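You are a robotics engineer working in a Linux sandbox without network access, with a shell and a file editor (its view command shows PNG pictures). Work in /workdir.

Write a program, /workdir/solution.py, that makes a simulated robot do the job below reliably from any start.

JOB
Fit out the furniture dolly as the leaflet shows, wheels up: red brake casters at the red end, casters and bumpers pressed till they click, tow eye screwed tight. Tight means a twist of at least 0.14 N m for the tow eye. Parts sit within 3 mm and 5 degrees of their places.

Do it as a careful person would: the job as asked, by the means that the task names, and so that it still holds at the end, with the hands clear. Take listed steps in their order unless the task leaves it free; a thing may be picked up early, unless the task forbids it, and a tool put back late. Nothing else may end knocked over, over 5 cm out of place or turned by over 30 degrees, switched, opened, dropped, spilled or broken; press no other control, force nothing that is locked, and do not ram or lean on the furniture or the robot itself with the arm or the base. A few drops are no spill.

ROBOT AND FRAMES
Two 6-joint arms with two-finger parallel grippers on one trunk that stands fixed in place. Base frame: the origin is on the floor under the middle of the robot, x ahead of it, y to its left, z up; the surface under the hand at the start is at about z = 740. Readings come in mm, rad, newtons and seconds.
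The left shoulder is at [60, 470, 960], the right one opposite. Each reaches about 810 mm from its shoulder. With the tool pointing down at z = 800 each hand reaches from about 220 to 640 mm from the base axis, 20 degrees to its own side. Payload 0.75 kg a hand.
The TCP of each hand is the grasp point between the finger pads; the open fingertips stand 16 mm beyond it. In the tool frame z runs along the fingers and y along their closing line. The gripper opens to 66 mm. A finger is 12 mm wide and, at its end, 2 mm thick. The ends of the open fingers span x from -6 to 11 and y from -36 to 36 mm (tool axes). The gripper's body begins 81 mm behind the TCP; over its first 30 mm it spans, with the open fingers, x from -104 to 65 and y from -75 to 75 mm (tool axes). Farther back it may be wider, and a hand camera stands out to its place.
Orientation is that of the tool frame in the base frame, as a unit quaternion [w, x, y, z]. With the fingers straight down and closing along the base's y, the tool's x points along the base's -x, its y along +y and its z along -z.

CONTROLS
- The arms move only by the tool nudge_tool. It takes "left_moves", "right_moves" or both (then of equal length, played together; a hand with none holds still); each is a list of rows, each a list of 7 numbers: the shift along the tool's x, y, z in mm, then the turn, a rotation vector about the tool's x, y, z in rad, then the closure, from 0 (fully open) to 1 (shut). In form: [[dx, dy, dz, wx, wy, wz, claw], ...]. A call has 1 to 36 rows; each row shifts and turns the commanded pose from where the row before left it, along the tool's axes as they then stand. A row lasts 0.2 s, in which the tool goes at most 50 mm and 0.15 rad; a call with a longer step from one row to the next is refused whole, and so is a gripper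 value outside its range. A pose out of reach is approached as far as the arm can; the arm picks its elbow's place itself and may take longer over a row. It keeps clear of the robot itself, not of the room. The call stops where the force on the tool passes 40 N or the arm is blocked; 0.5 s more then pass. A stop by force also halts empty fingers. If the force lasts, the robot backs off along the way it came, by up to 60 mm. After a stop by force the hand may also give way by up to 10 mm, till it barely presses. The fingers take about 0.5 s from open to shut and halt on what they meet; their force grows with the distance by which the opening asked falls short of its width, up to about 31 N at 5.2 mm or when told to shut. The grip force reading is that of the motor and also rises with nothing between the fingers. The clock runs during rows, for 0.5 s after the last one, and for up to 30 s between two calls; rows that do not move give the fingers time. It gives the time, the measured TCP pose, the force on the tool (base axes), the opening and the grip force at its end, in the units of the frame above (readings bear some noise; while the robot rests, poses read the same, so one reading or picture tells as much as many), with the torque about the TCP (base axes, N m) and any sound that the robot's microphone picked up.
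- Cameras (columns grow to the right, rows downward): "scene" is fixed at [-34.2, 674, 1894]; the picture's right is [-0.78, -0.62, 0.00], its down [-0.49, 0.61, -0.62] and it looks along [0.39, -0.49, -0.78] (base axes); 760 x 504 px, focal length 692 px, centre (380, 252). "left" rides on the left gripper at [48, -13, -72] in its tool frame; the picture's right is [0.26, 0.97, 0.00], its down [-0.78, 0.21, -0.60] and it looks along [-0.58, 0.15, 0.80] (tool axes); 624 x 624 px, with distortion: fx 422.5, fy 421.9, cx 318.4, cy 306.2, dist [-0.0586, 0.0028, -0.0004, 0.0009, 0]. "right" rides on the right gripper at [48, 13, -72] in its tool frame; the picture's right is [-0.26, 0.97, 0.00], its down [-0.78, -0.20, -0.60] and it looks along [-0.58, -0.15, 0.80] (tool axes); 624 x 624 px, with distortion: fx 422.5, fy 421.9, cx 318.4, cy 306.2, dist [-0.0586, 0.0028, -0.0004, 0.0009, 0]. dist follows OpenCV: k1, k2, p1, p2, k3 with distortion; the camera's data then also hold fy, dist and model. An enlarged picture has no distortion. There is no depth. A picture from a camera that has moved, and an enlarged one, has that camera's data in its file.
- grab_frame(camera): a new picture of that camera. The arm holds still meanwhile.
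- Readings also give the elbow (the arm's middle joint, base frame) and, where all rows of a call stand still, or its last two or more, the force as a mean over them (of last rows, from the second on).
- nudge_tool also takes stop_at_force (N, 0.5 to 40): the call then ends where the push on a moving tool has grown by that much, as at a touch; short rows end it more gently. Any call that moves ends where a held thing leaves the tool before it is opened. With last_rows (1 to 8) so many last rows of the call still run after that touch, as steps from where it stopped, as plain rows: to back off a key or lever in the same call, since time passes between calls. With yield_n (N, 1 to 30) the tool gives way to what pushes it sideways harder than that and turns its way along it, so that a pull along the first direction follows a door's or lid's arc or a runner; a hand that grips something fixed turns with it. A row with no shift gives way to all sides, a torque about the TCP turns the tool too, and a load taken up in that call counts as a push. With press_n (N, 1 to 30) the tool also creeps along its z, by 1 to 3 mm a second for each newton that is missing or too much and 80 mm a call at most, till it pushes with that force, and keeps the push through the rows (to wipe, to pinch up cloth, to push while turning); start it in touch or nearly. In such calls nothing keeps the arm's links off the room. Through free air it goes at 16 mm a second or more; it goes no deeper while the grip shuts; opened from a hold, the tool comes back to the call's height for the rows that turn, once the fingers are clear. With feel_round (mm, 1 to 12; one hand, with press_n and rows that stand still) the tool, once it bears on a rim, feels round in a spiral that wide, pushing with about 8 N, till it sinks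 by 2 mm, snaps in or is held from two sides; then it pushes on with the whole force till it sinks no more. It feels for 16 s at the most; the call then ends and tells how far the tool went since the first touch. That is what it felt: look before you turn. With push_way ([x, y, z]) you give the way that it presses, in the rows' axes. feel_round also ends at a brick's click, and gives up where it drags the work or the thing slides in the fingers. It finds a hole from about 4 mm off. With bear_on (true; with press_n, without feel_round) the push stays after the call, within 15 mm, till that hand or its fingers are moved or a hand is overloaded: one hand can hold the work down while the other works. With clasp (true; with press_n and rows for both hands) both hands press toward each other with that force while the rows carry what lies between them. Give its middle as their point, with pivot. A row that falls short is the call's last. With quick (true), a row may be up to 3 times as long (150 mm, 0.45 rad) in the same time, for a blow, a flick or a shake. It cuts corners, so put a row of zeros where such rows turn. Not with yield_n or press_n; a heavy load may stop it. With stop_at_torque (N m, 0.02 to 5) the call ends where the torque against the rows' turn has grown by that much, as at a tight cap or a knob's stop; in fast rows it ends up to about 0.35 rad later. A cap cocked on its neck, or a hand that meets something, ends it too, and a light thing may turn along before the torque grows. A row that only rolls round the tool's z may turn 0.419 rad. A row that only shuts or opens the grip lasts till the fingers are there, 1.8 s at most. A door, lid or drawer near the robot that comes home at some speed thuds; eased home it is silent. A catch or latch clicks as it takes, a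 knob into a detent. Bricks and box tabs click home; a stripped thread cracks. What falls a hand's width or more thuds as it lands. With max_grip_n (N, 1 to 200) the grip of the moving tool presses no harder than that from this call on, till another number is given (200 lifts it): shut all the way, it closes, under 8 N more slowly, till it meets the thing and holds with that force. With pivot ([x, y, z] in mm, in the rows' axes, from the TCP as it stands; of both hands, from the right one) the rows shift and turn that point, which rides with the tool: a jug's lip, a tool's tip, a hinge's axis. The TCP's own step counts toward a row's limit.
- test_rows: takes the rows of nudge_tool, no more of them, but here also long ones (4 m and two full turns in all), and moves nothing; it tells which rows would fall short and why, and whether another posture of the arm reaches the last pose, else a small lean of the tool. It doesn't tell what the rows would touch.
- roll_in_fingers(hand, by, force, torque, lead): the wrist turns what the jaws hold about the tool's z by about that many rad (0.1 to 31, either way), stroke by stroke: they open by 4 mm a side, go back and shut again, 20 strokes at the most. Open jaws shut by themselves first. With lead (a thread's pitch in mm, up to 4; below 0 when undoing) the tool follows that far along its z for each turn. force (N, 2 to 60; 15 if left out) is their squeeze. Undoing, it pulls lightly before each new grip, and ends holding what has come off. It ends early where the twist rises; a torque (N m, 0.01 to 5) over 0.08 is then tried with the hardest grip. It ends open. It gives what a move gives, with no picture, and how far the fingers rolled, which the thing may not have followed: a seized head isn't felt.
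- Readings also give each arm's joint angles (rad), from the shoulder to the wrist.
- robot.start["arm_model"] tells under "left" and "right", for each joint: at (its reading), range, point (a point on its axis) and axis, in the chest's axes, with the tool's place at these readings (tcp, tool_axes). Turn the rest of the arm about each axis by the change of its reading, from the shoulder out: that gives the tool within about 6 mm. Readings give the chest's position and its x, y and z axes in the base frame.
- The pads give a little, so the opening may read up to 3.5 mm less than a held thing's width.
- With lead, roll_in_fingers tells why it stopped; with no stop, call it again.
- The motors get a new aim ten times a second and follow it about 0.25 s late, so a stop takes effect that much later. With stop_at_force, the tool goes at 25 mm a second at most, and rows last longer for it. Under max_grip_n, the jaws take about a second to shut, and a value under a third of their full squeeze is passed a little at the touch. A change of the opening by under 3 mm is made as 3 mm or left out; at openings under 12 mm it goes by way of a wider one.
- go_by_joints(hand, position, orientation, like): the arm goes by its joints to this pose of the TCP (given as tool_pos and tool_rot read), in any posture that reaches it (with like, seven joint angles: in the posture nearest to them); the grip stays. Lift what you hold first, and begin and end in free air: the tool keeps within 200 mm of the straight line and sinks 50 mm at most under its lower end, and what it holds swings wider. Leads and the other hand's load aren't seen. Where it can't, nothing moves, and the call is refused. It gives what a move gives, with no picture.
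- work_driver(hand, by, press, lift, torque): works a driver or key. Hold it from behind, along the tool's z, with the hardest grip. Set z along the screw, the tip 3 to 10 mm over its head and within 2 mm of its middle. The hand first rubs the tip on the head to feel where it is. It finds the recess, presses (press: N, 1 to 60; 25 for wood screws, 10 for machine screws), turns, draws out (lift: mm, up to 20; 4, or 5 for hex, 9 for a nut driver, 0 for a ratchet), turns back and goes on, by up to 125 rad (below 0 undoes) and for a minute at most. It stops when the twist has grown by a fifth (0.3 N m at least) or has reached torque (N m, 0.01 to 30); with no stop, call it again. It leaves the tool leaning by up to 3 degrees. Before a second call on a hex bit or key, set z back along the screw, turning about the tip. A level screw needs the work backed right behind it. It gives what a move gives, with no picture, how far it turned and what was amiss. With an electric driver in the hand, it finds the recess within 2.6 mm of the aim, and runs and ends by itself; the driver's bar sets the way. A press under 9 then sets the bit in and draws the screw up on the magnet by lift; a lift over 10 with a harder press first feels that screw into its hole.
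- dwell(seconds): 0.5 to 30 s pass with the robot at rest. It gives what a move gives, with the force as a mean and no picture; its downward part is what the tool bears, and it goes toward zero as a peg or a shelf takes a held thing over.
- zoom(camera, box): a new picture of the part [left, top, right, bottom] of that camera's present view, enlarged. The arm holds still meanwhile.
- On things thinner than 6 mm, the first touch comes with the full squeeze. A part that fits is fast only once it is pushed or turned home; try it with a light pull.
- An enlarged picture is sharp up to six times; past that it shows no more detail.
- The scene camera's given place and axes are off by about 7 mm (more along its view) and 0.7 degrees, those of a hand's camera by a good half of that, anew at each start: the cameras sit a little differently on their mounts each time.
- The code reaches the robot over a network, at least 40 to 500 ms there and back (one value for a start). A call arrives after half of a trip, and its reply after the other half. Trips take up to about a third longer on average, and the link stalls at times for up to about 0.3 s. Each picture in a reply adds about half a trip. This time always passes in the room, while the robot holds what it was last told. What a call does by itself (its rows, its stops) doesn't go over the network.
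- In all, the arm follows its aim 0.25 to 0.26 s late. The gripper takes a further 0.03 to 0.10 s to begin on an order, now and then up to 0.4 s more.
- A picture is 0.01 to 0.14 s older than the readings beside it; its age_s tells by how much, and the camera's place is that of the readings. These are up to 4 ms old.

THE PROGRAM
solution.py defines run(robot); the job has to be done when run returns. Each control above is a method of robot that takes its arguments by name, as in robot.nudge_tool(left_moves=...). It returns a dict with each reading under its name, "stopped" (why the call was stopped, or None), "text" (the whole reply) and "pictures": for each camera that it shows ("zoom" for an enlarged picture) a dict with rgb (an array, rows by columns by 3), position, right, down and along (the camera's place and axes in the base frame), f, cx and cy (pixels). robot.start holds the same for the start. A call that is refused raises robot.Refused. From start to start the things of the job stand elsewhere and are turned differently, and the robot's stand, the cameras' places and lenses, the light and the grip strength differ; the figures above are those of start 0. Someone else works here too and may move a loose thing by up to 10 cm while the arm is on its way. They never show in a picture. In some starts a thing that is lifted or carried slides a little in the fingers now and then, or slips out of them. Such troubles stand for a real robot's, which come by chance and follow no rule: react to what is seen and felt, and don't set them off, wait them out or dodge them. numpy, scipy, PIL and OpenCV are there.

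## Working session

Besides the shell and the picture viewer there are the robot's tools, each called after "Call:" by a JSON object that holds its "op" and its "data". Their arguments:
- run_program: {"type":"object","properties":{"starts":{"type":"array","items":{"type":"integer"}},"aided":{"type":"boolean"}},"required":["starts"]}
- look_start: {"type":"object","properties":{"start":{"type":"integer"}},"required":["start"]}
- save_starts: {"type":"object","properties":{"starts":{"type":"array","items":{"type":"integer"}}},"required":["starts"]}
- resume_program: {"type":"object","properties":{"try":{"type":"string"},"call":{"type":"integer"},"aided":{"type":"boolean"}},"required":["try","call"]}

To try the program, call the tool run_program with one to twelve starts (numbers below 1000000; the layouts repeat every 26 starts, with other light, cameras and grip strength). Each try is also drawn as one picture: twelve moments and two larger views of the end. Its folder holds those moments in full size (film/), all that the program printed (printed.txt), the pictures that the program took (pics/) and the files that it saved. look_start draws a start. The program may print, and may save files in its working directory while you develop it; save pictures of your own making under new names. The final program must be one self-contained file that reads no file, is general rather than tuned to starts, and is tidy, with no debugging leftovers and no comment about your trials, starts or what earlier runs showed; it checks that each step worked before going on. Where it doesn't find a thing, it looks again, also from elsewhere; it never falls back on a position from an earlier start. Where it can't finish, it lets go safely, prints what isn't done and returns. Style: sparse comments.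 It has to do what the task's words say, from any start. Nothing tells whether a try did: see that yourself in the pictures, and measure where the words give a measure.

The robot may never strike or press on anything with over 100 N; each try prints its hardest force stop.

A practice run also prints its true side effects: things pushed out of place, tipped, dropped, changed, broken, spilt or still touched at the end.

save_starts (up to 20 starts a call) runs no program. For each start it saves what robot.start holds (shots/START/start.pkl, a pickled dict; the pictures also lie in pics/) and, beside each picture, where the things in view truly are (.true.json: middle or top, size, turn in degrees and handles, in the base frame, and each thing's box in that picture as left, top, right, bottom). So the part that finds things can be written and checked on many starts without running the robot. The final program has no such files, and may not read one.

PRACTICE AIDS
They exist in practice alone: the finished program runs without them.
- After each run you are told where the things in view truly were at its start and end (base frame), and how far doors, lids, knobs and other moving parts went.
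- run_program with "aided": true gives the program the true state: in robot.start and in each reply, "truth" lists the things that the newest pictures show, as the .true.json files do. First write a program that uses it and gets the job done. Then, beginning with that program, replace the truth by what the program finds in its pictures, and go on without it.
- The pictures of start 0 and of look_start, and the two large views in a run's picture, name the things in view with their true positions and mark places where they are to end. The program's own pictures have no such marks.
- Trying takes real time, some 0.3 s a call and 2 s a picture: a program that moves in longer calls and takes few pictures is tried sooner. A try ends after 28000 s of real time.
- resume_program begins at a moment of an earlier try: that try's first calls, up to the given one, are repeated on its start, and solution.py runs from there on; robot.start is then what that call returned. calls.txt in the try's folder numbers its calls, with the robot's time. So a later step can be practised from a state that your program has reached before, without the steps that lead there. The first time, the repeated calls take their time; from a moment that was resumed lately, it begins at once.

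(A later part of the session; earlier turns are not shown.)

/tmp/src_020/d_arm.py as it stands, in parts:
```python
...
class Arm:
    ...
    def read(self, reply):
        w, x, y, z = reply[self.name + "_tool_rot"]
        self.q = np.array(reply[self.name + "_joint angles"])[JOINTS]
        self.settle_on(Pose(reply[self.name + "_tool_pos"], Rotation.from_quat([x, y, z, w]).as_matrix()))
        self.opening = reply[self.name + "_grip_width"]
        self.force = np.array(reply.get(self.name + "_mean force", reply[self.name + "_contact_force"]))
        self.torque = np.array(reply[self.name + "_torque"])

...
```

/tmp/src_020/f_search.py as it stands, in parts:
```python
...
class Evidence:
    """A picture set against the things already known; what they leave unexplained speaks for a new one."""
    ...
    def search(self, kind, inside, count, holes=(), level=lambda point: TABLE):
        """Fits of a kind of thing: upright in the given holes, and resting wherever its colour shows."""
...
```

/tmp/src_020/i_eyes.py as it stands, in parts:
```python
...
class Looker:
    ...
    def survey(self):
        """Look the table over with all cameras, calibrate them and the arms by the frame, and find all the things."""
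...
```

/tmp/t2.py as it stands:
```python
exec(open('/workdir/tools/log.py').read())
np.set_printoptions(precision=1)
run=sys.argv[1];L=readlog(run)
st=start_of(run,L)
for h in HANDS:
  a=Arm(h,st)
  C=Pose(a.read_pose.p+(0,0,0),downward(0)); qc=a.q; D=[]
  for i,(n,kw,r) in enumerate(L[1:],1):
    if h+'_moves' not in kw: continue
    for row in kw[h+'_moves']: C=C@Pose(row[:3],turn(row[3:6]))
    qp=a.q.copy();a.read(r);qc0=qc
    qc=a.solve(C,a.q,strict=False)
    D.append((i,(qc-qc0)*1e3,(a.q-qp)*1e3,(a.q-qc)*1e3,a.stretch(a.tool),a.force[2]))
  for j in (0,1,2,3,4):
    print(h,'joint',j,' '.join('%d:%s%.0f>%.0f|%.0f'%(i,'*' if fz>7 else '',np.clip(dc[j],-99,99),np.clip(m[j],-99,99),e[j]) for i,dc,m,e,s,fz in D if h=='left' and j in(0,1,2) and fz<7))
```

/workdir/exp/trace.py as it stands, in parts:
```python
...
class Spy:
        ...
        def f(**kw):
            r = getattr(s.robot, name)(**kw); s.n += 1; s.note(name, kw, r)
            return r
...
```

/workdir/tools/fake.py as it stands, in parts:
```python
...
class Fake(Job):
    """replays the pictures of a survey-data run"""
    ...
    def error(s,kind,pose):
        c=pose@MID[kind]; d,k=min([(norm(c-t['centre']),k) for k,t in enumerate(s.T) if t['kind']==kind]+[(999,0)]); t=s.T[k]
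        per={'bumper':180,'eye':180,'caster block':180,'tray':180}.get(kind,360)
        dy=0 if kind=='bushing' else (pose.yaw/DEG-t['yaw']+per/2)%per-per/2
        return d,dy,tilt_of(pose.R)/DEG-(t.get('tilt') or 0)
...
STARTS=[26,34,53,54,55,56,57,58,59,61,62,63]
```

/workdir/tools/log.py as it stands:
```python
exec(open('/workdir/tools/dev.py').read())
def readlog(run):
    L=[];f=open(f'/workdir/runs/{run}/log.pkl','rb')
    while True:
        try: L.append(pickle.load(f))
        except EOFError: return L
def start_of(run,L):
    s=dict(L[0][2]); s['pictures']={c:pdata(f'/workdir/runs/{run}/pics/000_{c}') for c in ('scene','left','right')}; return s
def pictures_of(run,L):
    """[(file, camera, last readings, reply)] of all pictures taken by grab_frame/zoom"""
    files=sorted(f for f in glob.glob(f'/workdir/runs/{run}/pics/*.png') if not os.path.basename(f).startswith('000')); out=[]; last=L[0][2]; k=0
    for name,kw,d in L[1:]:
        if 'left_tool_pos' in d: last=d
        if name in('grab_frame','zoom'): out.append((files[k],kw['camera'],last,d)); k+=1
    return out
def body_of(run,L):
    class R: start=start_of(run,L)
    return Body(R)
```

View /workdir/runs/020_start88/film.png

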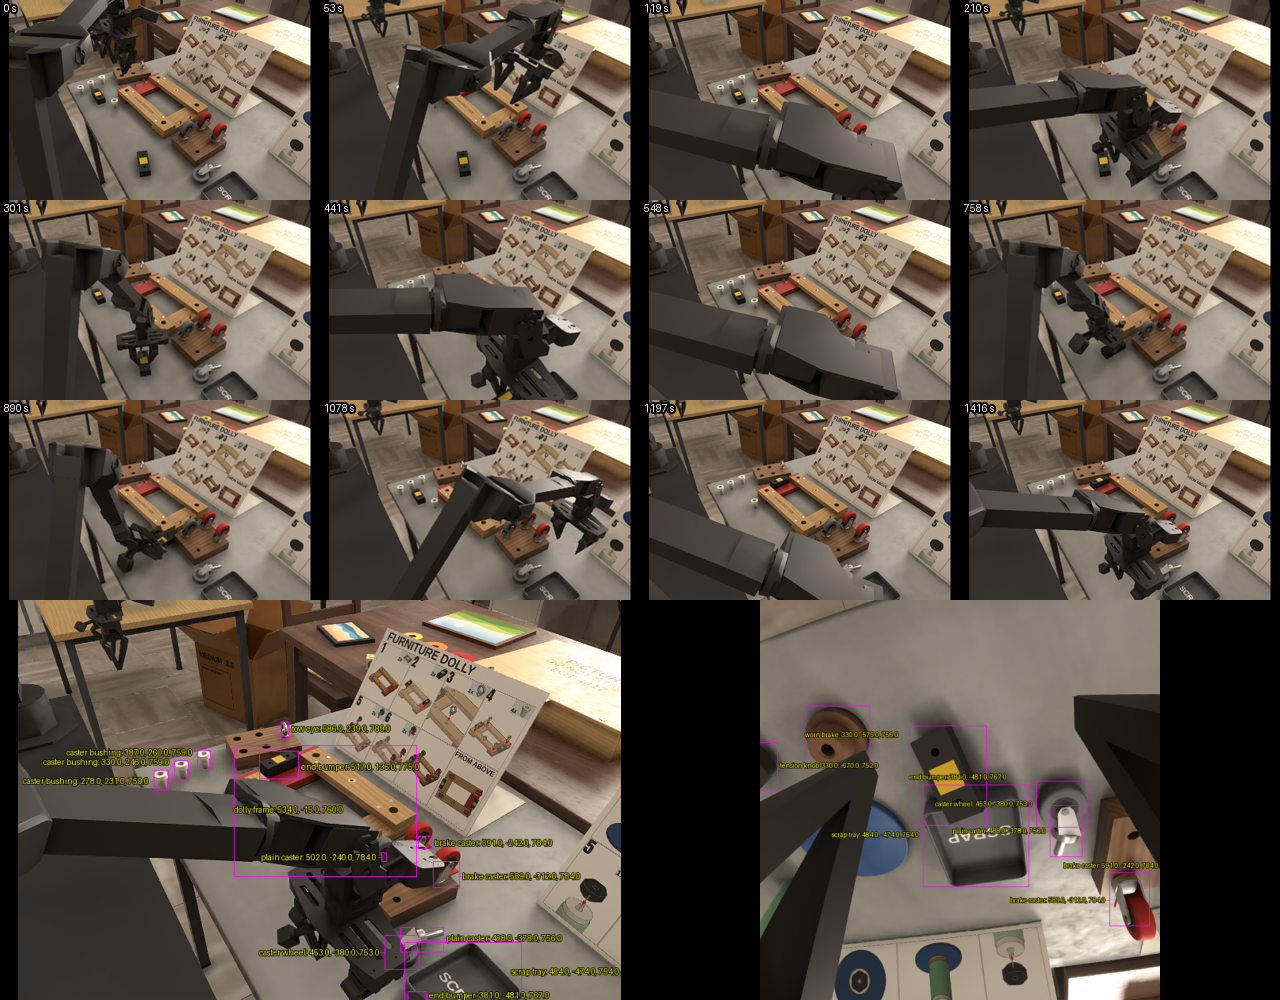

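```bash
cd /workdir; cat tools/rp.py tools/dev.py tools/t2.py tools/fake.py; ls runs/020_start88/pics | head -20
```

```text
exec(open('/workdir/tools/log.py').read())
import functools
getlog=functools.lru_cache(None)(readlog)
def job_at(run,n):
    f=max(f for f in glob.glob(f'/workdir/runs/{run}/state*.pkl') if int(f[-8:-4])<=n)
    u=type('U',(pickle.Unpickler,),{'persistent_load':lambda s,k:None if k in('robot','none') else globals()[k.strip('_')]})
    job=u(open(f,'rb')).load()
    for h,arm in job.arms.items(): arm.errors=job.body.state[Body.SLOTS[h]]
    return job
@functools.lru_cache(None)
def picfiles(run):
    L=getlog(run); files=sorted((f for f in glob.glob(f'/workdir/runs/{run}/pics/*.png') if not os.path.basename(f).startswith('000')),key=lambda f:int(os.path.basename(f).split('_')[0]))
    return dict(zip([n for n,(c,k,d) in enumerate(L) if c in('grab_frame','zoom')],files))
def pic_at(job,run,n):
    L=getlog(run); last=next(d for c,k,d in L[n::-1] if 'left_tool_pos' in d)
    for a in job.arms.values(): a.read(last)
    return job.body.develop(L[n][1]['camera'],pdata(picfiles(run)[n]))
def truth_at(run,n,name=''):
    return [t for t in getlog(run)[n][2].get('truth',[]) if name in t['name']]
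import glob,json,pickle,sys,time,os
from PIL import Image
for _f in sorted(glob.glob(os.environ.get('SRC','/workdir/src')+'/[a-z]_*.py')): exec(compile(open(_f).read(),_f,'exec'))
np.set_printoptions(precision=2,suppress=True,linewidth=220)
def pdata(path):
    path=path.replace('.png',''); j=json.load(open(path+'.json')); j['rgb']=np.array(Image.open(path+'.png').convert('RGB')); return j
def load(path): return Picture(pdata(path))
def draw(pic,items,scale=1,img=None,others=()):
    img=cv2.resize(np.clip(pic.rgb,0,255).astype(np.uint8),None,fx=scale,fy=scale,interpolation=cv2.INTER_CUBIC) if img is None else img
    for it in items:
        solids,pose=it[:2]; col=it[2] if len(it)>2 else (0,255,0)
        e=Edges(pic,solids,pose,others,3.0)
        for p,l in zip(e.pixels,e.loose):
            x,y=np.rint((p+.5)*scale-.5).astype(int)
            img[max(y,0):y+2,max(x,0):x+2]=(0,200,255) if l else col
    return img
def sheet(ims,cols,scale=1,path='/tmp/a.png'):
    ims=[cv2.resize(i,None,fx=scale,fy=scale,interpolation=cv2.INTER_AREA) for i in ims]
    h=max(i.shape[0] for i in ims);w=max(i.shape[1] for i in ims)
    W=np.zeros((h*(-(-len(ims)//cols)),w*cols,3),np.uint8)
    for k,i in enumerate(ims): W[k//cols*h:k//cols*h+i.shape[0],k%cols*w:k%cols*w+i.shape[1]]=i
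    Image.fromarray(W).save(path)
def qR(q): return Rotation.from_quat([q[1],q[2],q[3],q[0]]).as_matrix()
def truth(s):
    T={}
    for c in('scene','left','right'):
        for t in json.load(open(f'/workdir/shots/{s}/pics/000_{c}.true.json'))['things']: T[(t['name'],tuple(t['centre']))]=t
    return list(T.values())
def darkmask(p,k=21):
    p.hidden=cv2.dilate(cv2.morphologyEx(((p.rgb.max(2)<62)&(np.ptp(p.rgb,axis=2)<14)).astype(np.uint8),cv2.MORPH_OPEN,np.ones((k,k),np.uint8)),np.ones((9,9),np.uint8))>0
def merit(pic,solids,pose,others=(),backdrop='table'):
    e=Edges(pic,solids,pose,others,1.5,backdrop)
    if not len(e.points): return 0,0
    v=np.clip(e.response(pic,e.pixels[:,None],1.0)[:,0],0,2)
    return float(v@e.weight),float(e.weight@pic.shows(e.pixels))
def tune(shape,g,views,steps,rounds=2,cov=None):
    # views: list of [pic,pose,others]
    for r in range(rounds):
        for k,st in steps.items():
            vals=g[k]+st*np.arange(-4,5); sc=[]
            for v in vals:
                S=shape({**g,k:v}); m=np.array([merit(p,S,P,o) for p,P,o in views]).sum(0); sc.append(m[0]-0.5*m[1])
            sc=ndimage.gaussian_filter1d(np.array(sc),0.8,mode='nearest'); i=sc.argmax(); d=0
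            if 0<i<8: d=.5*(sc[i+1]-sc[i-1])/(2*sc[i]-sc[i-1]-sc[i+1])
            g[k]=round(float(vals[i]+d*st),2)
        S=shape(g)
        for v in views: v[1]=refine(v[0],S,v[1],spread(10,4) if cov is None else cov,v[2],reaches=(4,3,2.5)).pose
        print(g,flush=True)
    return g
exec(open('/workdir/tools/fake.py').read())
_b=Looker.take_in; ACC=[]
def take_in(self,pool,views,bar):
    n=len(self.world.things); _b(self,pool,views,bar)
Fake.search=lambda self,kinds,views,pool: self.world.missing() and print('   SEARCH',self.world.missing(),sorted([(round(float(self.belief(f,views)[0]),2),f.kind,np.round(self.error(f.kind,f.fit.pose)).tolist()) for f in pool],reverse=True)[:3])
_bel=Looker.belief; B={}
def belief(self,find,views):
    r=_bel(self,find,views); B[find]=(r[0],self.error(find.kind,r[1])); return r
Fake.belief=belief
for s in map(int,sys.argv[1:]):
    j=Fake(f'019_start{s}'); t0=time.process_time(); B.clear(); j.survey()
    tr=[(round(float(b),2),f.kind) for f,(b,e) in B.items() if any(norm(t.middle-f.middle)<10 and t.kind==f.kind for t in j.world.things) and e[0]<9 and f.kind!='tray' and abs(e[1])<12 and abs(e[2])<12]
    fa=[(round(float(b),2),f.kind,np.round(e).astype(int).tolist()) for f,(b,e) in B.items() if not(e[0]<9 and abs(e[1])<12 and abs(e[2])<12) and f.kind!='tray']
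    print(s,'cpu %.0f'%(time.process_time()-t0),j.report(),'\n    lowest true',sorted(tr)[:2],'highest false',sorted(fa)[-2:],flush=True)
    w=j.world; pickle.dump(([(t.kind,t.pose.p,t.pose.R) for t in w.things],w.front,w.left,w.clear,w.beyond,j.body.state.copy()),open(f'/tmp/world{s}.pkl','wb'))
exec(open('/workdir/tools/log.py').read())
cv2.setNumThreads(1)
KIND={'dolly frame':'frame','caster bushing':'bushing','end bumper':'bumper','tow eye':'eye','scrap tray':'tray'}
MID={'frame':(0,0,20),'bushing':(0,0,-9),'bumper':(0,0,13),'eye':(0,0,14.5),'plain caster':(2.5,0,10),'brake caster':(12,0,10),'tray':(0,0,14),'bushing block':(0,0,17),'caster block':(0,0,17)}
class Fake(Job):
    """replays the pictures of a survey-data run"""
    def __init__(s,run):
        L=readlog(run)
        class R: start=start_of(run,L)
        super().__init__(R); s.shots=pictures_of(run,L); s.k=0; s.extra=0
        T={}
        for _,_,d in L:
            for t in d.get('truth',[]): T[(t['name'],tuple(np.round(np.array(t['centre'])/10)))]=t
        s.T=[dict(t,kind=KIND.get(t['name'],t['name'])) for t in T.values() if KIND.get(t['name'],t['name']) in MID]
        s.body.photo=s.photo
    def goto(s,k):
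        s.k=k
        for a in s.arms.values(): a.read(s.shots[k][2])
    def send(s,places,hands=HANDS):
        if places is PARK: s.goto(0)
    def travel(s,arm,goal,opening=None):
        d=[norm(goal.p-x[2][arm.name+'_tool_pos'])+100*norm(rotvec(goal.R.T@qR(x[2][arm.name+'_tool_rot']))) if x[1]==arm.name else 1e9 for x in s.shots]
        s.extra+=min(d)>45; s.goto(int(np.argmin(d)))
    def photo(s,camera,box=None):
        if box is not None: s.k+=1
        f,c=s.shots[s.k][:2]; assert c==camera,(c,camera)
        p=s.body.develop(c,pdata(f)); p.number=s.k; return p
    def error(s,kind,pose):
        c=pose@MID[kind]; d,k=min([(norm(c-t['centre']),k) for k,t in enumerate(s.T) if t['kind']==kind]+[(999,0)]); t=s.T[k]
        per={'bumper':180,'eye':180,'caster block':180,'tray':180}.get(kind,360)
        dy=0 if kind=='bushing' else (pose.yaw/DEG-t['yaw']+per/2)%per-per/2
        return d,dy,tilt_of(pose.R)/DEG-(t.get('tilt') or 0)
    def report(s):
        bad=[]; worst=0
        for kind,pose in [('frame',s.body.frame)]+[(t.kind,t.pose) for t in s.world.things]:
            d,dy,dt=s.error(kind,pose)
            if d>10 and kind!='tray' or abs(dy)>8 and kind!='tray' or abs(dt)>7: bad.append('%s d%.0f yaw%.0f tilt%.0f'%(kind,d,dy,dt))
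        return 'frame %.1f missing %s edges %.0f %.0f extra %d %s'%(s.error('frame',s.body.frame)[0],s.world.missing(WANTED),s.world.front,s.world.left,s.extra,bad)
STARTS=[26,34,53,54,55,56,57,58,59,61,62,63]
000_left.json
000_left.png
000_right.json
000_right.png
000_scene.json
000_scene.png
003_scene.json
003_scene.png
004_zoom.json
004_zoom.png
005_zoom.json
005_zoom.png
006_zoom.json
006_zoom.png
009_left.json
009_left.png
011_left.json
011_left.png
014_left.json
014_left.png
```

```bash
cd /workdir; cat src/b_model.py | sed -n 95,260p
```

```text
class Edges:
    """Points on the visible edges of a shape, with the change of colour expected across each."""

    def __init__(self, picture, solids, pose, others=(), spacing=5.0, backdrop="table", margin=0):
        to_camera = picture.pose.inv() @ pose
        ends = np.concatenate([s.outline(to_camera.inv().p) for s in solids if s.used])
        length = np.linalg.norm(ends[:, 1] - ends[:, 0], axis=1)
        which = np.repeat(np.arange(len(ends)), np.ceil(length / 0.5).astype(int))
        share = (np.arange(len(which)) - np.searchsorted(which, which) + 0.5) / np.bincount(which)[which]
        way = unit(ends[which, 1] - ends[which, 0])
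        points = ends[which, 0] + way * (share * length[which])[:, None]
        seen = to_camera @ points
        pixels = picture.pixels(seen)
        along = picture.pixels(to_camera @ (points + 0.5 * way)) - pixels
        run = np.cumsum(np.minimum(np.linalg.norm(along, axis=1), spacing))
        keep = (np.diff(np.floor(run / spacing), prepend=0) > 0) & (seen[:, 2] > 15)
        keep &= np.all(np.abs(seen[:, :2]) < 1.2 * seen[:, 2:], 1)
        keep &= np.all((pixels > -margin) & (pixels < picture.size + margin), 1)
        points, seen, pixels = points[keep], seen[keep], pixels[keep]
        across = unit(along[keep])[:, ::-1] * (1, -1)

        rays = [unit(seen)] + [unit(picture.rays(pixels + side * 1.3 * across)) for side in (1, -1)]
        rays = np.array(rays) @ picture.pose.R.T
        reach, paint, normal = cast([(solids, pose), *others], picture.pose.p, rays.reshape(-1, 3))
        reach, paint, normal = reach.reshape(3, -1), paint.reshape(3, -1)[1:], normal.reshape(3, -1, 3)[1:]
        beyond = np.isinf(reach[1:])
        paint[beyond] = PAINT_INDEX[backdrop or "table"]
        colour, shiny, dark = shaded(paint, normal), np.isin(paint, SHINY), np.isin(paint, DARK).any(0)
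        # Steel that faces down or sideways mirrors what lies behind it, a little darker.
        mirrors = shiny & (rebound(rays[1:], normal) < -0.3)
        colour = np.where((mirrors & ~dark)[..., None], 0.75 * colour[::-1], colour)
        hue = unit(colour[0]) - unit(colour[1])
        by_hue = (np.linalg.norm(hue, axis=1) > 0.1) & ~dark
        step = colour[0] - colour[1]
        probe = np.where(by_hue[:, None], unit(hue), np.sign(step.sum(1, keepdims=True) + 1e-6) * unit(np.ones(3)))
        contrast = np.sum(probe * step, 1) / (colour.mean((0, 2)) + 15)
        loose = (shiny & ~mirrors).any(0) & ~by_hue & ~dark
        loose |= (paint == PAINT_INDEX["white"]).any(0) & ~by_hue & (contrast < 0.2)
        if backdrop is None:
            loose |= beyond.any(0) & ~dark
        loose &= paint[0] != paint[1]
        keep = (reach[0] > np.linalg.norm(seen, axis=1) - 0.4) & (loose | (contrast > 0.1)) & ~shiny.all(0)
        if not np.isin(PAINT_INDEX["finger"], [s.paint for s in solids]):
            keep &= (paint != PAINT_INDEX["finger"]).all(0)
        self.points, self.pixels, self.across = points[keep], pixels[keep], across[keep]
        self.probe, self.loose = probe[keep], loose[keep]
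        self.contrast = np.where(loose, 0.4, np.clip(contrast, 0.15, 1.0))[keep]
        self.weight = np.where(loose, 0.4, np.where(paint[0] == paint[1], 0.4, 1.0))[keep]

    def response(self, picture, pixels, sigma, pick=slice(None)):
        """How well the picture shows each edge at these pixels (edges by places by 2); 1 is as expected."""
        reach = self.across[pick, None] * (0.6 + 0.9 * sigma)
        ahead, behind = picture.colours(pixels + reach, sigma), picture.colours(pixels - reach, sigma)
        change = ahead - behind
        value = np.where(self.loose[pick, None], np.linalg.norm(change, axis=2), np.sum(change * self.probe[pick, None], 2))
        light = ndimage.uniform_filter1d((ahead + behind).mean(2) / 2, 5, axis=1, mode="nearest") + 15
        return value / light / (0.6 * self.contrast[pick, None]) * picture.shows(pixels)


def spread(shift, tilt, spin=None, axes=None):
    """Covariance of a pose's error: a shift in mm and a turn in degrees."""
    angles = np.broadcast_to(tilt, 3) if spin is None else (tilt, tilt, spin)
    cov = np.diag(np.r_[np.broadcast_to(shift, 3), np.array(angles) * DEG] ** 2)
    both = np.kron(np.eye(2), np.eye(3) if axes is None else axes)
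    return both @ cov @ both.T


def skew(v):
    return np.cross(np.eye(3), v)


def about(cov, lever):
    """The same covariance told at a point that lies `lever` from the first."""
    move = np.eye(6)
    move[:3, 3:] = -skew(lever)
    return move @ cov @ move.T


def gap(pose, base):
    return np.r_[pose.p - base.p, rotvec(pose.R @ base.R.T)]


def stepped(pose, delta):
    return Pose(pose.p + delta[:3], turn(delta[3:]) @ pose.R)


class Fit:
    def __init__(self, pose, information=None, score=0.0, count=0):
        self.pose, self.score, self.count = pose, score, count
        self.merit = self.rank = 0.0
        self.information = np.zeros((6, 6)) if information is None else information


def pixel_slopes(picture, edges, pose):
    arms = edges.points @ pose.R.T
    moves = [np.tile(e, (len(arms), 1)) for e in np.eye(3)] + [np.cross(e, arms) for e in np.eye(3)]
    here = picture.project(arms + pose.p)
    steps = [0.05] * 3 + [0.0005] * 3
    return here, np.stack([np.sum((picture.project(arms + pose.p + m * s) - here) * edges.across, 1) / s
                           for m, s in zip(moves, steps)], 1)


def slide(picture, solids, pose, radius, others=(), backdrop="table", best=1, points=260):
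    """Turns of the line of sight, up to `radius` pixels, that lay the shape best on the picture."""
    edges = Edges(picture, solids, pose, others, 4.0, backdrop, margin=radius / 2)
    if len(edges.points) < 8:
        return []
    pick = slice(None, None, max(1, len(edges.points) // points))
    pitch = 2.0 if radius <= 24 else 3.0 if radius <= 70 else 4.0
    steps = np.arange(-math.ceil(radius / pitch), math.ceil(radius / pitch) + 1) * pitch
    shifts = np.stack(np.meshgrid(steps, steps), -1).reshape(-1, 2)
    value = np.clip(edges.response(picture, edges.pixels[pick, None] + shifts, pitch * 0.8, pick), -0.3, 0.8)
    score = (edges.weight[pick] @ value / edges.weight[pick].sum()).reshape(len(steps), -1)
    peaks = np.flatnonzero(score == ndimage.maximum_filter(score, 5))
    middle, found = edges.pixels.mean(0), []
    for i in peaks[np.argsort(-score.flat[peaks])][:best]:
        sight = unit(picture.rays(np.array([middle, middle + shifts[i]]))) @ picture.pose.R.T
        found.append((score.flat[i], swing(*sight)))
    return found


def refine(picture, solids, pose, cov, others=(), backdrop="table", prior=None, reaches=(9, 6, 4, 3, 2.5)):
    """Least squares on the edges' offsets, held to the prior pose by its covariance."""
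    prior, stiffness = prior or pose, np.linalg.inv(cov)
    fit, edges = Fit(pose), None
    for level, reach in enumerate(reaches):
        if level % 2 == 0:
            edges = Edges(picture, solids, pose, others, 4.0, backdrop)
            if len(edges.points) < 8:
                return Fit(pose)
        here, slopes = pixel_slopes(picture, edges, pose)
        offsets = np.linspace(-reach, reach, 2 * int(2 * reach) + 1)
        value = edges.response(picture, here[:, None] + offsets[:, None] * edges.across[:, None], 1.2 if reach > 4 else 0.7)
        peak = (value[:, 1:-1] >= value[:, :-2]) & (value[:, 1:-1] > value[:, 2:])
        merit = peak * np.minimum(value[:, 1:-1], 0.8 + 0.2 * value[:, 1:-1]) * np.exp(-0.7 * (offsets[1:-1] / reach) ** 2)
        at, rows = merit.argmax(1) + 1, np.arange(len(here))
        left, top, right = value[rows, at - 1], value[rows, at], value[rows, at + 1]
        offset = offsets[at] + (offsets[1] - offsets[0]) * 0.5 * np.clip((right - left) / (2 * top - left - right + 1e-9), -1, 1)
        strength = np.clip((top - 0.15) / 0.4, 0, 1) * (merit.max(1) > 0) * edges.weight
        delta, lag = np.zeros(6), gap(pose, prior)
        for scale in (0.6 * reach, 0.4 * reach, 0.3 * reach, 0.3 * reach):
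            weight = strength / (1 + ((offset - slopes @ delta) / scale) ** 2) ** 2
            information = slopes.T @ (slopes * weight[:, None]) / 1.5 ** 2
            delta = np.linalg.solve(information + stiffness, slopes.T @ (weight * offset) / 1.5 ** 2 - stiffness @ lag)
        pose = stepped(pose, delta)
        good = strength * (np.abs(offset - slopes @ delta) < 1.5)
        in_view = edges.weight * picture.shows(here)
        fit = Fit(pose, information, good.sum() / max(in_view.sum(), 8), good.sum())
    return fit


def locate(picture, solids, guesses, cov, radius, others=(), backdrop="table", tries=2):
    """The best fit of a shape near any of the guessed poses."""
    starts = [(score, guess, R) for guess in guesses
              for score, R in slide(picture, solids, guess, radius, others, backdrop, tries)]
    starts.sort(key=lambda start: -start[0])
    fits = [Fit(guesses[0])]
    for score, guess, R in starts[:tries]:
        if score > 0.6 * starts[0][0]:
            moved = Pose(guess.turned(R, picture.pose.p).p, guess.R)
            eased = cov + spread(norm(moved.p - guess.p) / 2, 0)
            fits.append(refine(picture, solids, moved, eased, others, backdrop, guess))
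    return max(fits, key=lambda fit: fit.score * min(fit.count, 40))
```

```bash
cd /workdir; cat tools/log.py; cat > tools/sv.py <<'EOF'
exec(open('/workdir/tools/fake.py').read())
def survey_pictures(run):
    """job with calibrated mounts and the survey's pictures, before the frame is found"""
    j=Fake(run); out=[]
    class Stop(Exception): pass
    def ff(pictures): out.extend(pictures); raise Stop
    j.find_frame=ff
    try: j.survey()
    except Stop: pass
    del j.find_frame
    return j,out
RUNS=[f'019_start{s}' for s in STARTS]+[f'020_start{s}' for s in (78,80,83,86,88,89)]
EOF
cat > /tmp/f1.py <<'EOF'
exec(open('/workdir/tools/sv.py').read())
j,pics=survey_pictures(sys.argv[1])
j.T=[t for t in j.T if t['kind']!='frame']+[t for t in j.T if t['kind']=='frame'][:1]
for k,p in enumerate(pics):
    t=time.process_time()
    fits=Evidence(p,[]).search('frame',j.world.inside,2)
    print(k,p.camera,'%.1fs'%(time.process_time()-t),[('%.2f'%f.score,int(f.count),int(f.merit),int(f.rank),np.round(j.error('frame',f.pose)[:2]).tolist()) for f in fits])
EOF
python /tmp/f1.py 020_start88; grep -n "FULL_MERIT\|FULL_SCORE" src/*.py | head; sed -n '/^def quality/,/^class/p' src/g_world.py
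```

```text
exec(open('/workdir/tools/dev.py').read())
def readlog(run):
    L=[];f=open(f'/workdir/runs/{run}/log.pkl','rb')
    while True:
        try: L.append(pickle.load(f))
        except EOFError: return L
def start_of(run,L):
    s=dict(L[0][2]); s['pictures']={c:pdata(f'/workdir/runs/{run}/pics/000_{c}') for c in ('scene','left','right')}; return s
def pictures_of(run,L):
    """[(file, camera, last readings, reply)] of all pictures taken by grab_frame/zoom"""
    files=sorted(f for f in glob.glob(f'/workdir/runs/{run}/pics/*.png') if not os.path.basename(f).startswith('000')); out=[]; last=L[0][2]; k=0
    for name,kw,d in L[1:]:
        if 'left_tool_pos' in d: last=d
        if name in('grab_frame','zoom'): out.append((files[k],kw['camera'],last,d)); k+=1
    return out
def body_of(run,L):
    class R: start=start_of(run,L)
    return Body(R)
0 scene 0.1s []
1 scene 0.7s [('0.81', 39, 3136, 36, [73.0, -180.0])]
2 scene 0.7s [('0.20', 28, 2002, 1, [61.0, 175.0])]
3 scene 0.7s [('0.33', 69, 2187, 5, [36.0, -3.0])]
4 left 0.6s []
5 left 1.4s [('0.74', 227, 26822, 89, [171.0, 0.0]), ('0.07', 47, 6372, 0, [166.0, -169.0])]
6 left 1.2s [('0.63', 320, 33922, 74, [28.0, -1.0])]
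7 left 0.8s [('0.57', 62, 22815, 48, [186.0, -3.0])]
8 left 1.3s [('0.15', 38, 5441, 1, [196.0, -87.0]), ('0.04', 13, 5837, 0, [246.0, -178.0])]
9 left 0.7s [('0.12', 68, 3615, 0, [48.0, -13.0])]
10 left 0.8s [('0.35', 26, 7828, 10, [180.0, -92.0])]
11 left 0.9s [('0.03', 10, 561, 0, [54.0, 1.0])]
12 left 1.6s [('0.88', 453, 28312, 128, [17.0, -4.0]), ('0.89', 459, 28253, 132, [17.0, -4.0])]
13 right 0.2s []
14 right 0.7s []
15 right 0.9s [('0.61', 258, 37971, 72, [21.0, 2.0])]
16 right 0.9s [('0.03', 15, 2353, 0, [73.0, -108.0])]
17 right 0.8s [('0.09', 46, 10335, 0, [15.0, 11.0])]
18 right 0.9s [('0.68', 468, 28483, 77, [12.0, 2.0])]
19 right 0.8s [('0.06', 22, 743, 0, [158.0, -13.0])]
20 right 0.8s []
21 right 0.8s [('0.88', 145, 18333, 103, [9.0, 2.0])]
src/g_world.py:9:FULL_MERIT = {"frame": 12000, "bushing block": 3000, "caster block": 2000, "tray": 6000, "brake caster": 700,
src/g_world.py:11:FULL_SCORE = {"frame": 0.7, "caster block": 0.7, "tray": 0.8, "brake caster": 0.85, "plain caster": 0.85, "eye": 0.85}
src/g_world.py:45:    return fit.score / FULL_SCORE.get(kind, 1) * min(fit.merit / FULL_MERIT[kind], 1)
src/i_eyes.py:184:        scores = [min(fit.score / FULL_SCORE.get(find.kind, 1), 1) * (1 if fit in agreeing else 0.6) for fit in fits]
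src/i_eyes.py:226:            if best.merit < 2 * FULL_MERIT["frame"] or not good("frame", best):
def quality(kind, fit):
    return fit.score / FULL_SCORE.get(kind, 1) * min(fit.merit / FULL_MERIT[kind], 1)


class Thing:
```

```bash
cd /workdir; python tools/brief.py 020_start89 020_start83 020_start78 020_start86 020_start80 | cut -c1-420
```

```text
--- 020_start89
42+24 bumper [-152,0] c0.5 T lg 
66+18 bumper [152,0] cinf slide_frame 
84+25 bumper [152,0] c0.0 T rg 
109+99 eye [0,-82] c0.4 T lg 
208+28 bushing [125,82] c0.1 T lg FALSE wrig1
236+28 bushing [125,82] c0.2 T lg STOP:e arm was blocked; the command !approach stopped in row 4 (left hand):! lay_down STOP:e force on the tool passed its !set_down stopped in row 4 (left hand):! STOP:e force on the tool passed its !set_down stopped in row 4 (left hand):! !lay_down bushing cannot be put down! lay_down STOP:e force on the tool passed its !set_down stopped in row 2 (left hand):! STOP:e force on the to
264+61 bushing [125,82] c0.2 lr !approach! lr T lg !approach place for a part is! scene_views lay_down 
325+34 bushing [125,82] c0.1 T lg !approach place for a part is! scene_views lay_down 
359+72 bushing [125,82] c0.1 T lg !approach place for a part is! scene_views lay_down stir3 wrig3
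431+38 bushing [125,82] c0.1 T lg !approach place for a part is! scene_views lay_down 
469+38 bushing [125,82] c0.1 T lg !approach place for a part is! scene_views lay_down stir1
507+39 bushing [125,82] c0.1 T lg !approach place for a part is! scene_views lay_down 
546+37 bushing [125,82] c0.1 T lg !approach place for a part is! scene_views lay_down 
583+39 bushing [125,82] c0.1 T lg !approach place for a part is! scene_views lay_down 
622+42 bushing [125,82] c0.1 T lg !approach place for a part is! scene_views lay_down 
664+43 bushing [125,82] c0.1 T lg !approach place for a part is! scene_views lay_down 
707+36 bushing [125,82] c0.1 T lg !approach place for a part is! scene_views lay_down 
743+40 bushing [125,82] c0.1 T lg !approach place for a part is! scene_views lay_down 
783+40 bushing [125,82] c0.1 T lg !approach place for a part is! scene_views lay_down 
823+36 bushing [125,82] c0.1 T lg !approach place for a part is! scene_views lay_down 
859+41 bushing [125,82] c0.1 T lg !approach place for a part is! scene_views lay_down 
900+52 bushing [125,82] c0.1 T lg !approach place for a part is! scene_views lay_down stir1 wrig1
952+61 bushing [125,82] c0.1 T lg !approach place for a part is! scene_views lay_down stir2 wrig2
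1013+43 bushing [125,82] c0.1 T lg !approach place for a part is! scene_views lay_down 
1056+38 bushing [125,82] c0.1 T lg !approach place for a part is! scene_views lay_down 
1094+31 bushing [125,82] c0.1 T lg !approach place for a part is! scene_views lay_down 
END cpu 142 t=1963
--- 020_start83
42+24 bumper [152,0] c0.0 T rg 
66+25 bumper [-152,0] c1.4 T lg 
91+12 eye [0,-82] c5.6 T !take eye was not gripped well! 
103+56 eye [0,-82] c5.8 T lr T !take eye is not where it! stir3
159+150 eye scene_views scene_views scene_views 
END cpu 96 t=749
--- 020_start78
42+7 bumper [-152,0] c0.0 T !take bumper is not between the! 
49+23 bumper [-152,0] c0.0 T lg 
72+47 bumper [152,0] cinf T lg slide_frame 
119+23 bumper [152,0] c2.9 T rg 
142+100 eye [0,-82] c1.2 T lg 
242+79 bushing [125,-82] c1.5 T lg stir4 wrig3
321+74 bushing [125,82] c0.1 T lg stir3 wrig4
395+23 bushing [-125,-82] cinf slide_frame 
418+43 bushing [-125,-82] c0.0 T lr T lg 
461+90 bushing [-125,82] c0.2 T lg FALSE stir2 wrig7
551+56 bushing [-125,82] c0.0 T lr T lg stir1 wrig1
607+26 plain [-125,82] c0.5 T rg 
633+21 plain [-125,-82] cinf slide_frame 
654+7 plain [-125,-82] c7.3 T !take plain caster is not between! 
661+42 plain [-125,-82] c7.3 T rh lg 
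703+19 brake [125,82] c11.0 slide_frame 
722+29 brake [125,82] c3.0 T rr !approach! rg 
751+28 brake [125,-82] c0.0 T rg 
END cpu 122 t=1425
--- 020_start86
42+31 bumper [-152,0] c2.4 T lg 
73+26 bumper [152,0] c0.1 T rg 
99+92 eye [0,-82] c0.4 T lg 
191+46 bushing [125,82] c0.2 T rg stir1 wrig2
237+25 bushing [125,-82] c0.0 T lg 
262+23 bushing [-125,82] c0.2 T lg 
285+31 bushing [-125,-82] c0.3 T lg 
316+21 plain [-125,82] c12.9 slide_frame 
337+28 plain [-125,82] c0.6 T rg 
365+26 plain [-125,-82] c0.4 T rg 
391+23 brake [125,82] c0.7 T rg 
414+34 brake [125,-82] c2.4 T rg 
END cpu 71 t=904
--- 020_start80
42+22 bumper [152,0] c0.1 T rg 
64+24 bumper [-152,0] c3.3 T lg 
88+139 eye [0,-82] c0.4 T lg 
227+70 bushing [-125,82] c0.8 T lg stir3 wrig3
297+50 bushing [-125,-82] c0.0 T lg stir3 wrig3
347+26 bushing [125,82] c0.0 T rg 
373+41 bushing [125,-82] c0.1 T lr T lg 
414+41 plain [-125,-82] c8.6 T rh lg 
455+8 plain [-125,82] c0.9 T !take plain caster is not between! 
463+25 plain [-125,82] c1.3 T rg 
488+28 brake [125,-82] c10.7 T rr T !take brake caster is not between! 
516+45 brake [125,-82] c6.1 T rh lg 
561+28 brake [125,82] c11.0 T rr T !take brake caster is not between! 
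589+43 brake [125,82] c5.8 T rh lg 
END cpu 139 t=1342
```

View /workdir/runs/020_start89/film.png

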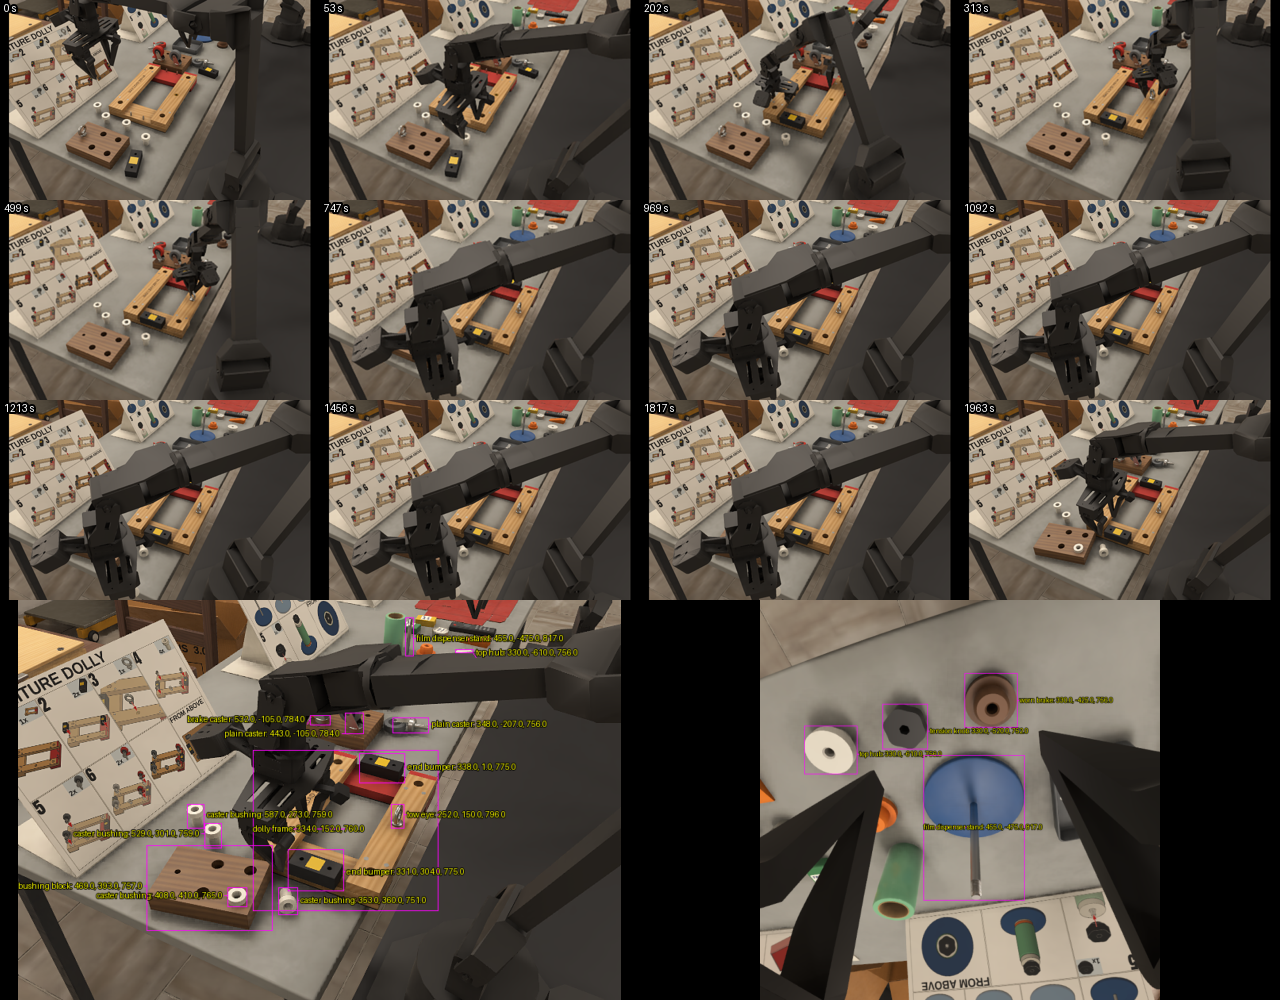

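```bash
cd /workdir; awk '$1>=208 && $1<=300' runs/020_start89/trace.txt | grep -v "moved \[ *-\?0\.[0-9]* *-\?0\.[0-9]* *-\?0\.[0-9]* *\] 0deg" | cut -c1-140 | head -150
```

```text
 208  526   tighten = True
 208  526  screw_in = True
 208  526  === fill bushing cpu 88
 208  526  cheapest seat[125, 82] = (0.1 bushing(444,306,29|-1/1))
 208  526  take bushing(444,306,29|-1/1) True
 208  526   first  = (0.1 left grip30 (0,0,-740|0/0))
 210  530   . bushing 0.78/99 moved [ 1.  -1.1  1. ] 1deg true[4, -3, -1]/0
 210  530   . bushing 0.90/85 moved [ 0.5 -1.8  0.5] 1deg true[4, -2, -2]/0
 210  530   first  = (0.1 left grip30 (0,0,-740|0/0))
 212  533   . bushing 0.88/133 moved [ 0.5  0.1 -0.3] 1deg true[3, -2, -1]/0
 214  535   trim 1 [-1.7  0.8 -1.1] -> [-0.5  0.7  1. ]
 215  537   grip [25.8]
 217  538   . bushing 0.88/120 moved [ 0.2  0.4 -0. ] 1deg true[3, -2, -1]/0
 217  538  next left = (0.1 goal (461,-20,41|104/0) None)
 217  538  drop_in L (461,-20,41|104/0) seat[125, 82]
 217  538   stand_in L (461,-20,41|104/0)
 217  538    enter L (461,-20,41|104/0)
 217  538     approach L (461,-20,41|104/0) 33.0
 219  544      . frame 0.98/403 moved [ 1.  -0.1 -1.1] 1deg true[1, -2, 1]/0
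 222  548     lower to 33.0 f0: rad -0.4 tan -1.1 h 32.4 0.1deg F [-1.4  2.4  2.9] open 25.8
 223  550     lower to 33.0 f0: rad -1.1 tan -1.4 h 31.3 0.5deg F [-2.9  3.6  3.2] open 25.8
 224  552     lower to 21.0 f0: rad 1.8 tan -0.5 h 27.5 0.5deg F [-5.1  5.4 10.2] open 25.8
 225  553     lower to 21.5 f0: rad 3.7 tan -0.4 h 27.5 1.2deg F [ 0.4 -2.3 11.2] open 25.8
 226  554     lower to 21.5 f2: rad 1.6 tan -0.9 h 21.4 0.5deg F [-6.2  7.6  3.1] open 25.8
 227  556     lower to 15.4 f0: rad 2.2 tan -0.5 h 17.9 0.3deg F [-9.2 11.9  4.1] open 25.8
 228  557     lower to 15.0 f0: rad 1.7 tan -0.5 h 16.6 0.4deg F [ 0.7 -2.2  3.5] open 25.8
 228  557    enter = (461,-22,41|103/0)
 229  558    lower to 10.6 f0: rad 0.3 tan 0.1 h 15.4 0.3deg F [-13.2  16.3   8.6] open 25.8
 230  560    lower to 9.4 f2: rad 0.5 tan -0.1 h 15.3 0.4deg F [-12.4  15.7  11.3] open 25.8
 230  560    wriggle L (461,-22,41|103/0)
 231  562     turned: rad 0.2 tan -0.9 h 14.4 1.2deg F [-9.4 10.1  3.3] open 25.8
 231  562    wriggle = (461,-22,41|73/0)
 232  564    lower to 8.4 f0: rad 0.5 tan -0.7 h 14.2 0.6deg F [-7.  11.1  9.6] open 25.8
 233  565    lower to 8.2 f2: rad 1.0 tan -0.5 h 14.0 0.6deg F [-13.6  18.9  10.9] open 25.8
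 235  569   stand_in = False
 236  569    . frame 0.73/242 moved [ 0.9 -1.1  0.3] 0deg true[2, -1, 0]/0
 236  569    . bushing 0.18/27 moved [ 1.  -2.3  5. ] 1deg true[2, -1, 8]/6
 236  569    . bushing 0.94/131 moved [ 1.  -2.4  5.6] 4deg true[2, -2, -1]/6
 236  569    . bushing 0.95/131 moved [ 0.5 -1.3 -1.4] 6deg true[3, -3, -2]/6
 236  569   sits L bushing(461,-22,41|73/0) seat[125, 82] = 14.6
 236  569  drop_in = False
 236  569  === fill bushing cpu 89
 236  569  cheapest seat[125, 82] = (0.2 bushing(461,-23,41|73/0))
 236  569  take bushing(461,-23,41|73/0) True
 236  569   first  = (0.2 left grip30 (0,0,-740|0/0))
 238  571   . caster block 0.79/52 moved [ 1.   0.1 -0.1] 1deg true[0, -3, 1]/0
 238  571   . bushing 0.96/89 moved [ 0.8 -1.3 13. ] 4deg true[2, -2, 0]/6
 238  571   . brake caster 0.70/118 moved [ 0.9 -0.7  0.3] 1deg true[0, -2, 1]/0
 238  571   . plain caster 0.61/78 moved [ 1.2 -2.5  0.1] 2deg true[1, -1, 1]/0
 238  571   . bushing 0.96/90 moved [-0.5  0.7  0.7] 1deg true[2, -3, -1]/6
 238  571   first  = (0.2 left grip30 (0,0,-740|0/0))
 240  574   . bushing 0.89/137 moved [ 0.4 -0.2 -0.1] 1deg true[2, -2, -1]/6
 241  575   trim 0 [ 0.5 -0.4  0.7] -> [ 0.5 -0.4  0.7]
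 242  577   grip [26.8]
 244  578   . bushing 0.89/111 moved [-0.2  0.1 -0.1] 4deg true[3, -3, -1]/5
 244  578  next left = (0.1 goal (460,-21,41|79/0) None)
 244  578  drop_in L (460,-21,41|79/0) seat[125, 82]
 244  578   stand_in L (460,-21,41|79/0)
 244  578    enter L (460,-21,41|79/0)
 244  578     approach L (460,-21,41|79/0) 33.0
 245  580        STOPPED stopped in row 4 (left hand): the arm was blocked; the commanded pose is now the measured 
 245  580     !! Trouble approach stopped in row 4 (left hand): the arm was blocked; the commanded pose is now the
 245  580  empty_hands 
 247  582   lay_down L
 247  582    set_down L (450,306,28|-30/0)
 248  584       STOPPED stopped in row 4 (left hand): the force on the tool passed its limit at 40 N (the readings
 248  584    !! Trouble set_down stopped in row 4 (left hand): the force on the tool passed its limit at 40 N (th
 249  585    set_down L (593,405,29|119/11)
 250  586       STOPPED stopped in row 4 (left hand): the force on the tool passed its limit at 40 N (the readings
 250  586    !! Trouble set_down stopped in row 4 (left hand): the force on the tool passed its limit at 40 N (th
 251  588   !! Trouble lay_down the bushing cannot be put down
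 251  588  empty_hands 
 253  590   lay_down L
 253  590    set_down L (450,306,28|-30/0)
 254  591       STOPPED stopped in row 2 (left hand): the force on the tool passed its limit at 40 N (the readings
 254  591    !! Trouble set_down stopped in row 2 (left hand): the force on the tool passed its limit at 40 N (th
 255  592    set_down L (334,405,28|-32/21)
 256  593       STOPPED stopped in row 2 (left hand): the force on the tool passed its limit at 40 N (the readings
 256  593    !! Trouble set_down stopped in row 2 (left hand): the force on the tool passed its limit at 40 N (th
 257  594   !! Trouble lay_down the bushing cannot be put down
 257  594  empty_hands 
 259  596   lay_down L
 259  596    set_down L (450,306,28|-30/0)
 260  597       STOPPED stopped in row 2 (left hand): the force on the tool passed its limit at 40 N (the readings
 260  597    !! Trouble set_down stopped in row 2 (left hand): the force on the tool passed its limit at 40 N (th
 261  598    set_down L (368,145,28|177/29)
 262  604       HEARD thud
 263  604     . bushing 0.17/24 moved [-1.7 -0.5 -0.5] 2deg true[14, 11, 5]/30
 263  604     . bushing 0.35/48 moved [ 0.2  0.2 -1.5] 15deg true[11, 8, 7]/30
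 263  604     . bushing 0.54/72 moved [ 2.1  3.  -1.7] 6deg true[4, 0, 8]/30
 263  604    !! Slid set_down 
 264  605   !! Trouble lay_down the bushing cannot be put down
 264  605  === fill bushing cpu 91
 264  605  cheapest seat[125, 82] = (0.2 bushing(461,-23,55|72/5))
 264  605  next left = (3.1 rest (479,441,34|120/0) None)
 264  605  set_down L (479,441,34|120/0)
 264  605   stand_in L (479,441,34|120/0)
 264  605    enter L (479,441,34|120/0)
 264  605     approach L (479,441,34|120/0) 33.0
 266  610      . bushing block 0.99/452 moved [-0.3  1.2  2.2] 1deg true[4, -4, -2]/0
 266  610      . bushing 0.47/61 moved [ 0.1 -0.1 -0.1] 1deg true[10, -4, 5]/19
 266  610      . bushing 0.48/62 moved [ 0.4 -0.1 -0.4] 2deg true[9, -4, 5]/19
 266  610      . bushing 0.54/82 moved [0.2 0.3 1.8] 5deg true[2, -3, -1]/19
 266  610     !! Slid approach 
 266  610  next left = (3.1 rest (424,440,36|180/0) None)
 266  610  set_down L (424,440,36|180/0)
 266  610   stand_in L (424,440,36|180/0)
 266  610    enter L (424,440,36|180/0)
 266  610     approach L (424,440,36|180/0) 33.0
 268  614      . bushing block 1.01/268 moved [0.8 0.4 0.6] 1deg true[4, -4, -3]/0
 268  614      . bushing 0.64/96 moved [0.3 0.3 0.9] 1deg true[2, -5, 0]/10
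 268  614      . bushing 0.64/95 moved [0.3 0.3 0.9] 1deg true[2, -5, 0]/10
 268  614      . bushing 0.70/101 moved [-0.9 -2.2 -1.5] 42deg true[3, -3, -1]/10
 270  617     . bushing 0.57/87 moved [-0.4  0.8 -0.8] 6deg true[3, -4, -1]/4
 270  617     . bushing 0.61/93 moved [-0.3  1.1 -0.7] 9deg true[3, -5, -1]/4
 270  617     . bushing 0.72/104 moved [-0.8 -0.7 -3.3] 37deg true[4, -3, -2]/4
 271  619     lower to 33.0 f0: rad 0.5 tan -0.2 h 32.9 0.3deg F [1.5 0.6 3.4] open 25.6
 272  621     lower to 33.0 f0: rad -1.7 tan 0.4 h 32.1 0.3deg F [-1.7 -0.   3.4] open 25.6
 273  623     lower to 23.9 f0: rad -0.1 tan -0.3 h 23.0 0.3deg F [1.8 1.1 3.2] open 25.6
 274  624     lower to 19.9 f0: rad -1.3 tan -1.4 h 19.9 0.3deg F [-7.   0.   3.5] open 25.6
 275  625     lower to 16.8 f0: rad -1.1 tan -0.3 h 17.2 0.2deg F [-8.3 -0.4  3.4] open 25.6
 276  626     lower to 15.0 f0: rad -0.5 tan -0.5 h 14.3 0.3deg F [-8.  -1.1  3.5] open 25.6
 276  626    enter = (424,440,36|-180/0)
 277  628    lower to 11.3 f0: rad -0.6 tan 0.1 h 11.1 0.1deg F [1.4 0.8 3.8] open 25.6
 278  629    lower to 8.0 f0: rad -0.5 tan -1.0 h 7.3 0.3deg F [1.8 1.  3.6] open 25.6
 279  630    lower to 4.3 f0: rad -0.4 tan -0.5 h 4.1 0.0deg F [1.8 0.3 3.4] open 25.6
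 280  631    lower to 1.0 f0: rad 0.3 tan -0.3 h 3.5 0.1deg F [-9.4  0.1  9.3] open 25.6
 281  632    lower to 1.0 f2: rad 0.7 tan -0.2 h 3.4 0.2deg F [-6.9  0.4 10.9] open 25.6
 282  634    lower to 1.0 f0: rad 0.9 tan -0.2 h 3.4 0.2deg F [-10.   -1.4  10.2] open 25.6
 283  635    lower to 1.0 f2: rad 1.0 tan 0.0 h 3.6 0.2deg F [-9.5 -1.5 10.2] open 25.6
 285  638   stand_in = True
 285  638  take bushing(424,440,36|-180/0) True
 285  638   first  = (0.1 left grip30 (0,0,-740|0/0))
 287  644   . bushing block 1.00/406 moved [-3.7 -0.  -0.4] 1deg true[4, -3, -2]/0
 287  644   . bushing 0.27/16 moved [ 7.1  1.1 -0.8] 0deg true[-13, 28, -7]/79
 287  644   . bushing 0.81/86 moved [1.4 0.6 0.3] 1deg true[5, -3, -2]/0
 287  644   first  = (0.1 left grip30 (0,0,-740|0/0))
 293  652   trim 3 [-2.   0.5 -1.3] -> [-0.8  0.5 -1.3]
 294  653   grip [26.8]
 296  654   . bushing 0.81/136 moved [-0.   0.8  0.2] 1deg true[4, -4, -3]/1
 296  654  next left = (0.1 goal (460,-21,41|-113/0) None)
 296  654  drop_in L (460,-21,41|-113/0) seat[125, 82]
 296  654   stand_in L (460,-21,41|-113/0)
 296  654    enter L (460,-21,41|-113/0)
 296  654     approach L (460,-21,41|-113/0) 33.0
 298  660      . frame 0.04/16 moved [ 5.1 -0.4  1.1] 0deg true[-46, 50, -1]/0
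 298  660      . frame 0.04/16 moved [ 2.  -7.   0.6] 2deg true[-43, 56, -1]/0
 298  660      . bushing 0.87/141 moved [-0.2  0.2  0.1] 1deg true[3, -4, 0]/2
 298  660     !! Lost approach the place for a part is not where it was
 299  662  scene_views 
```

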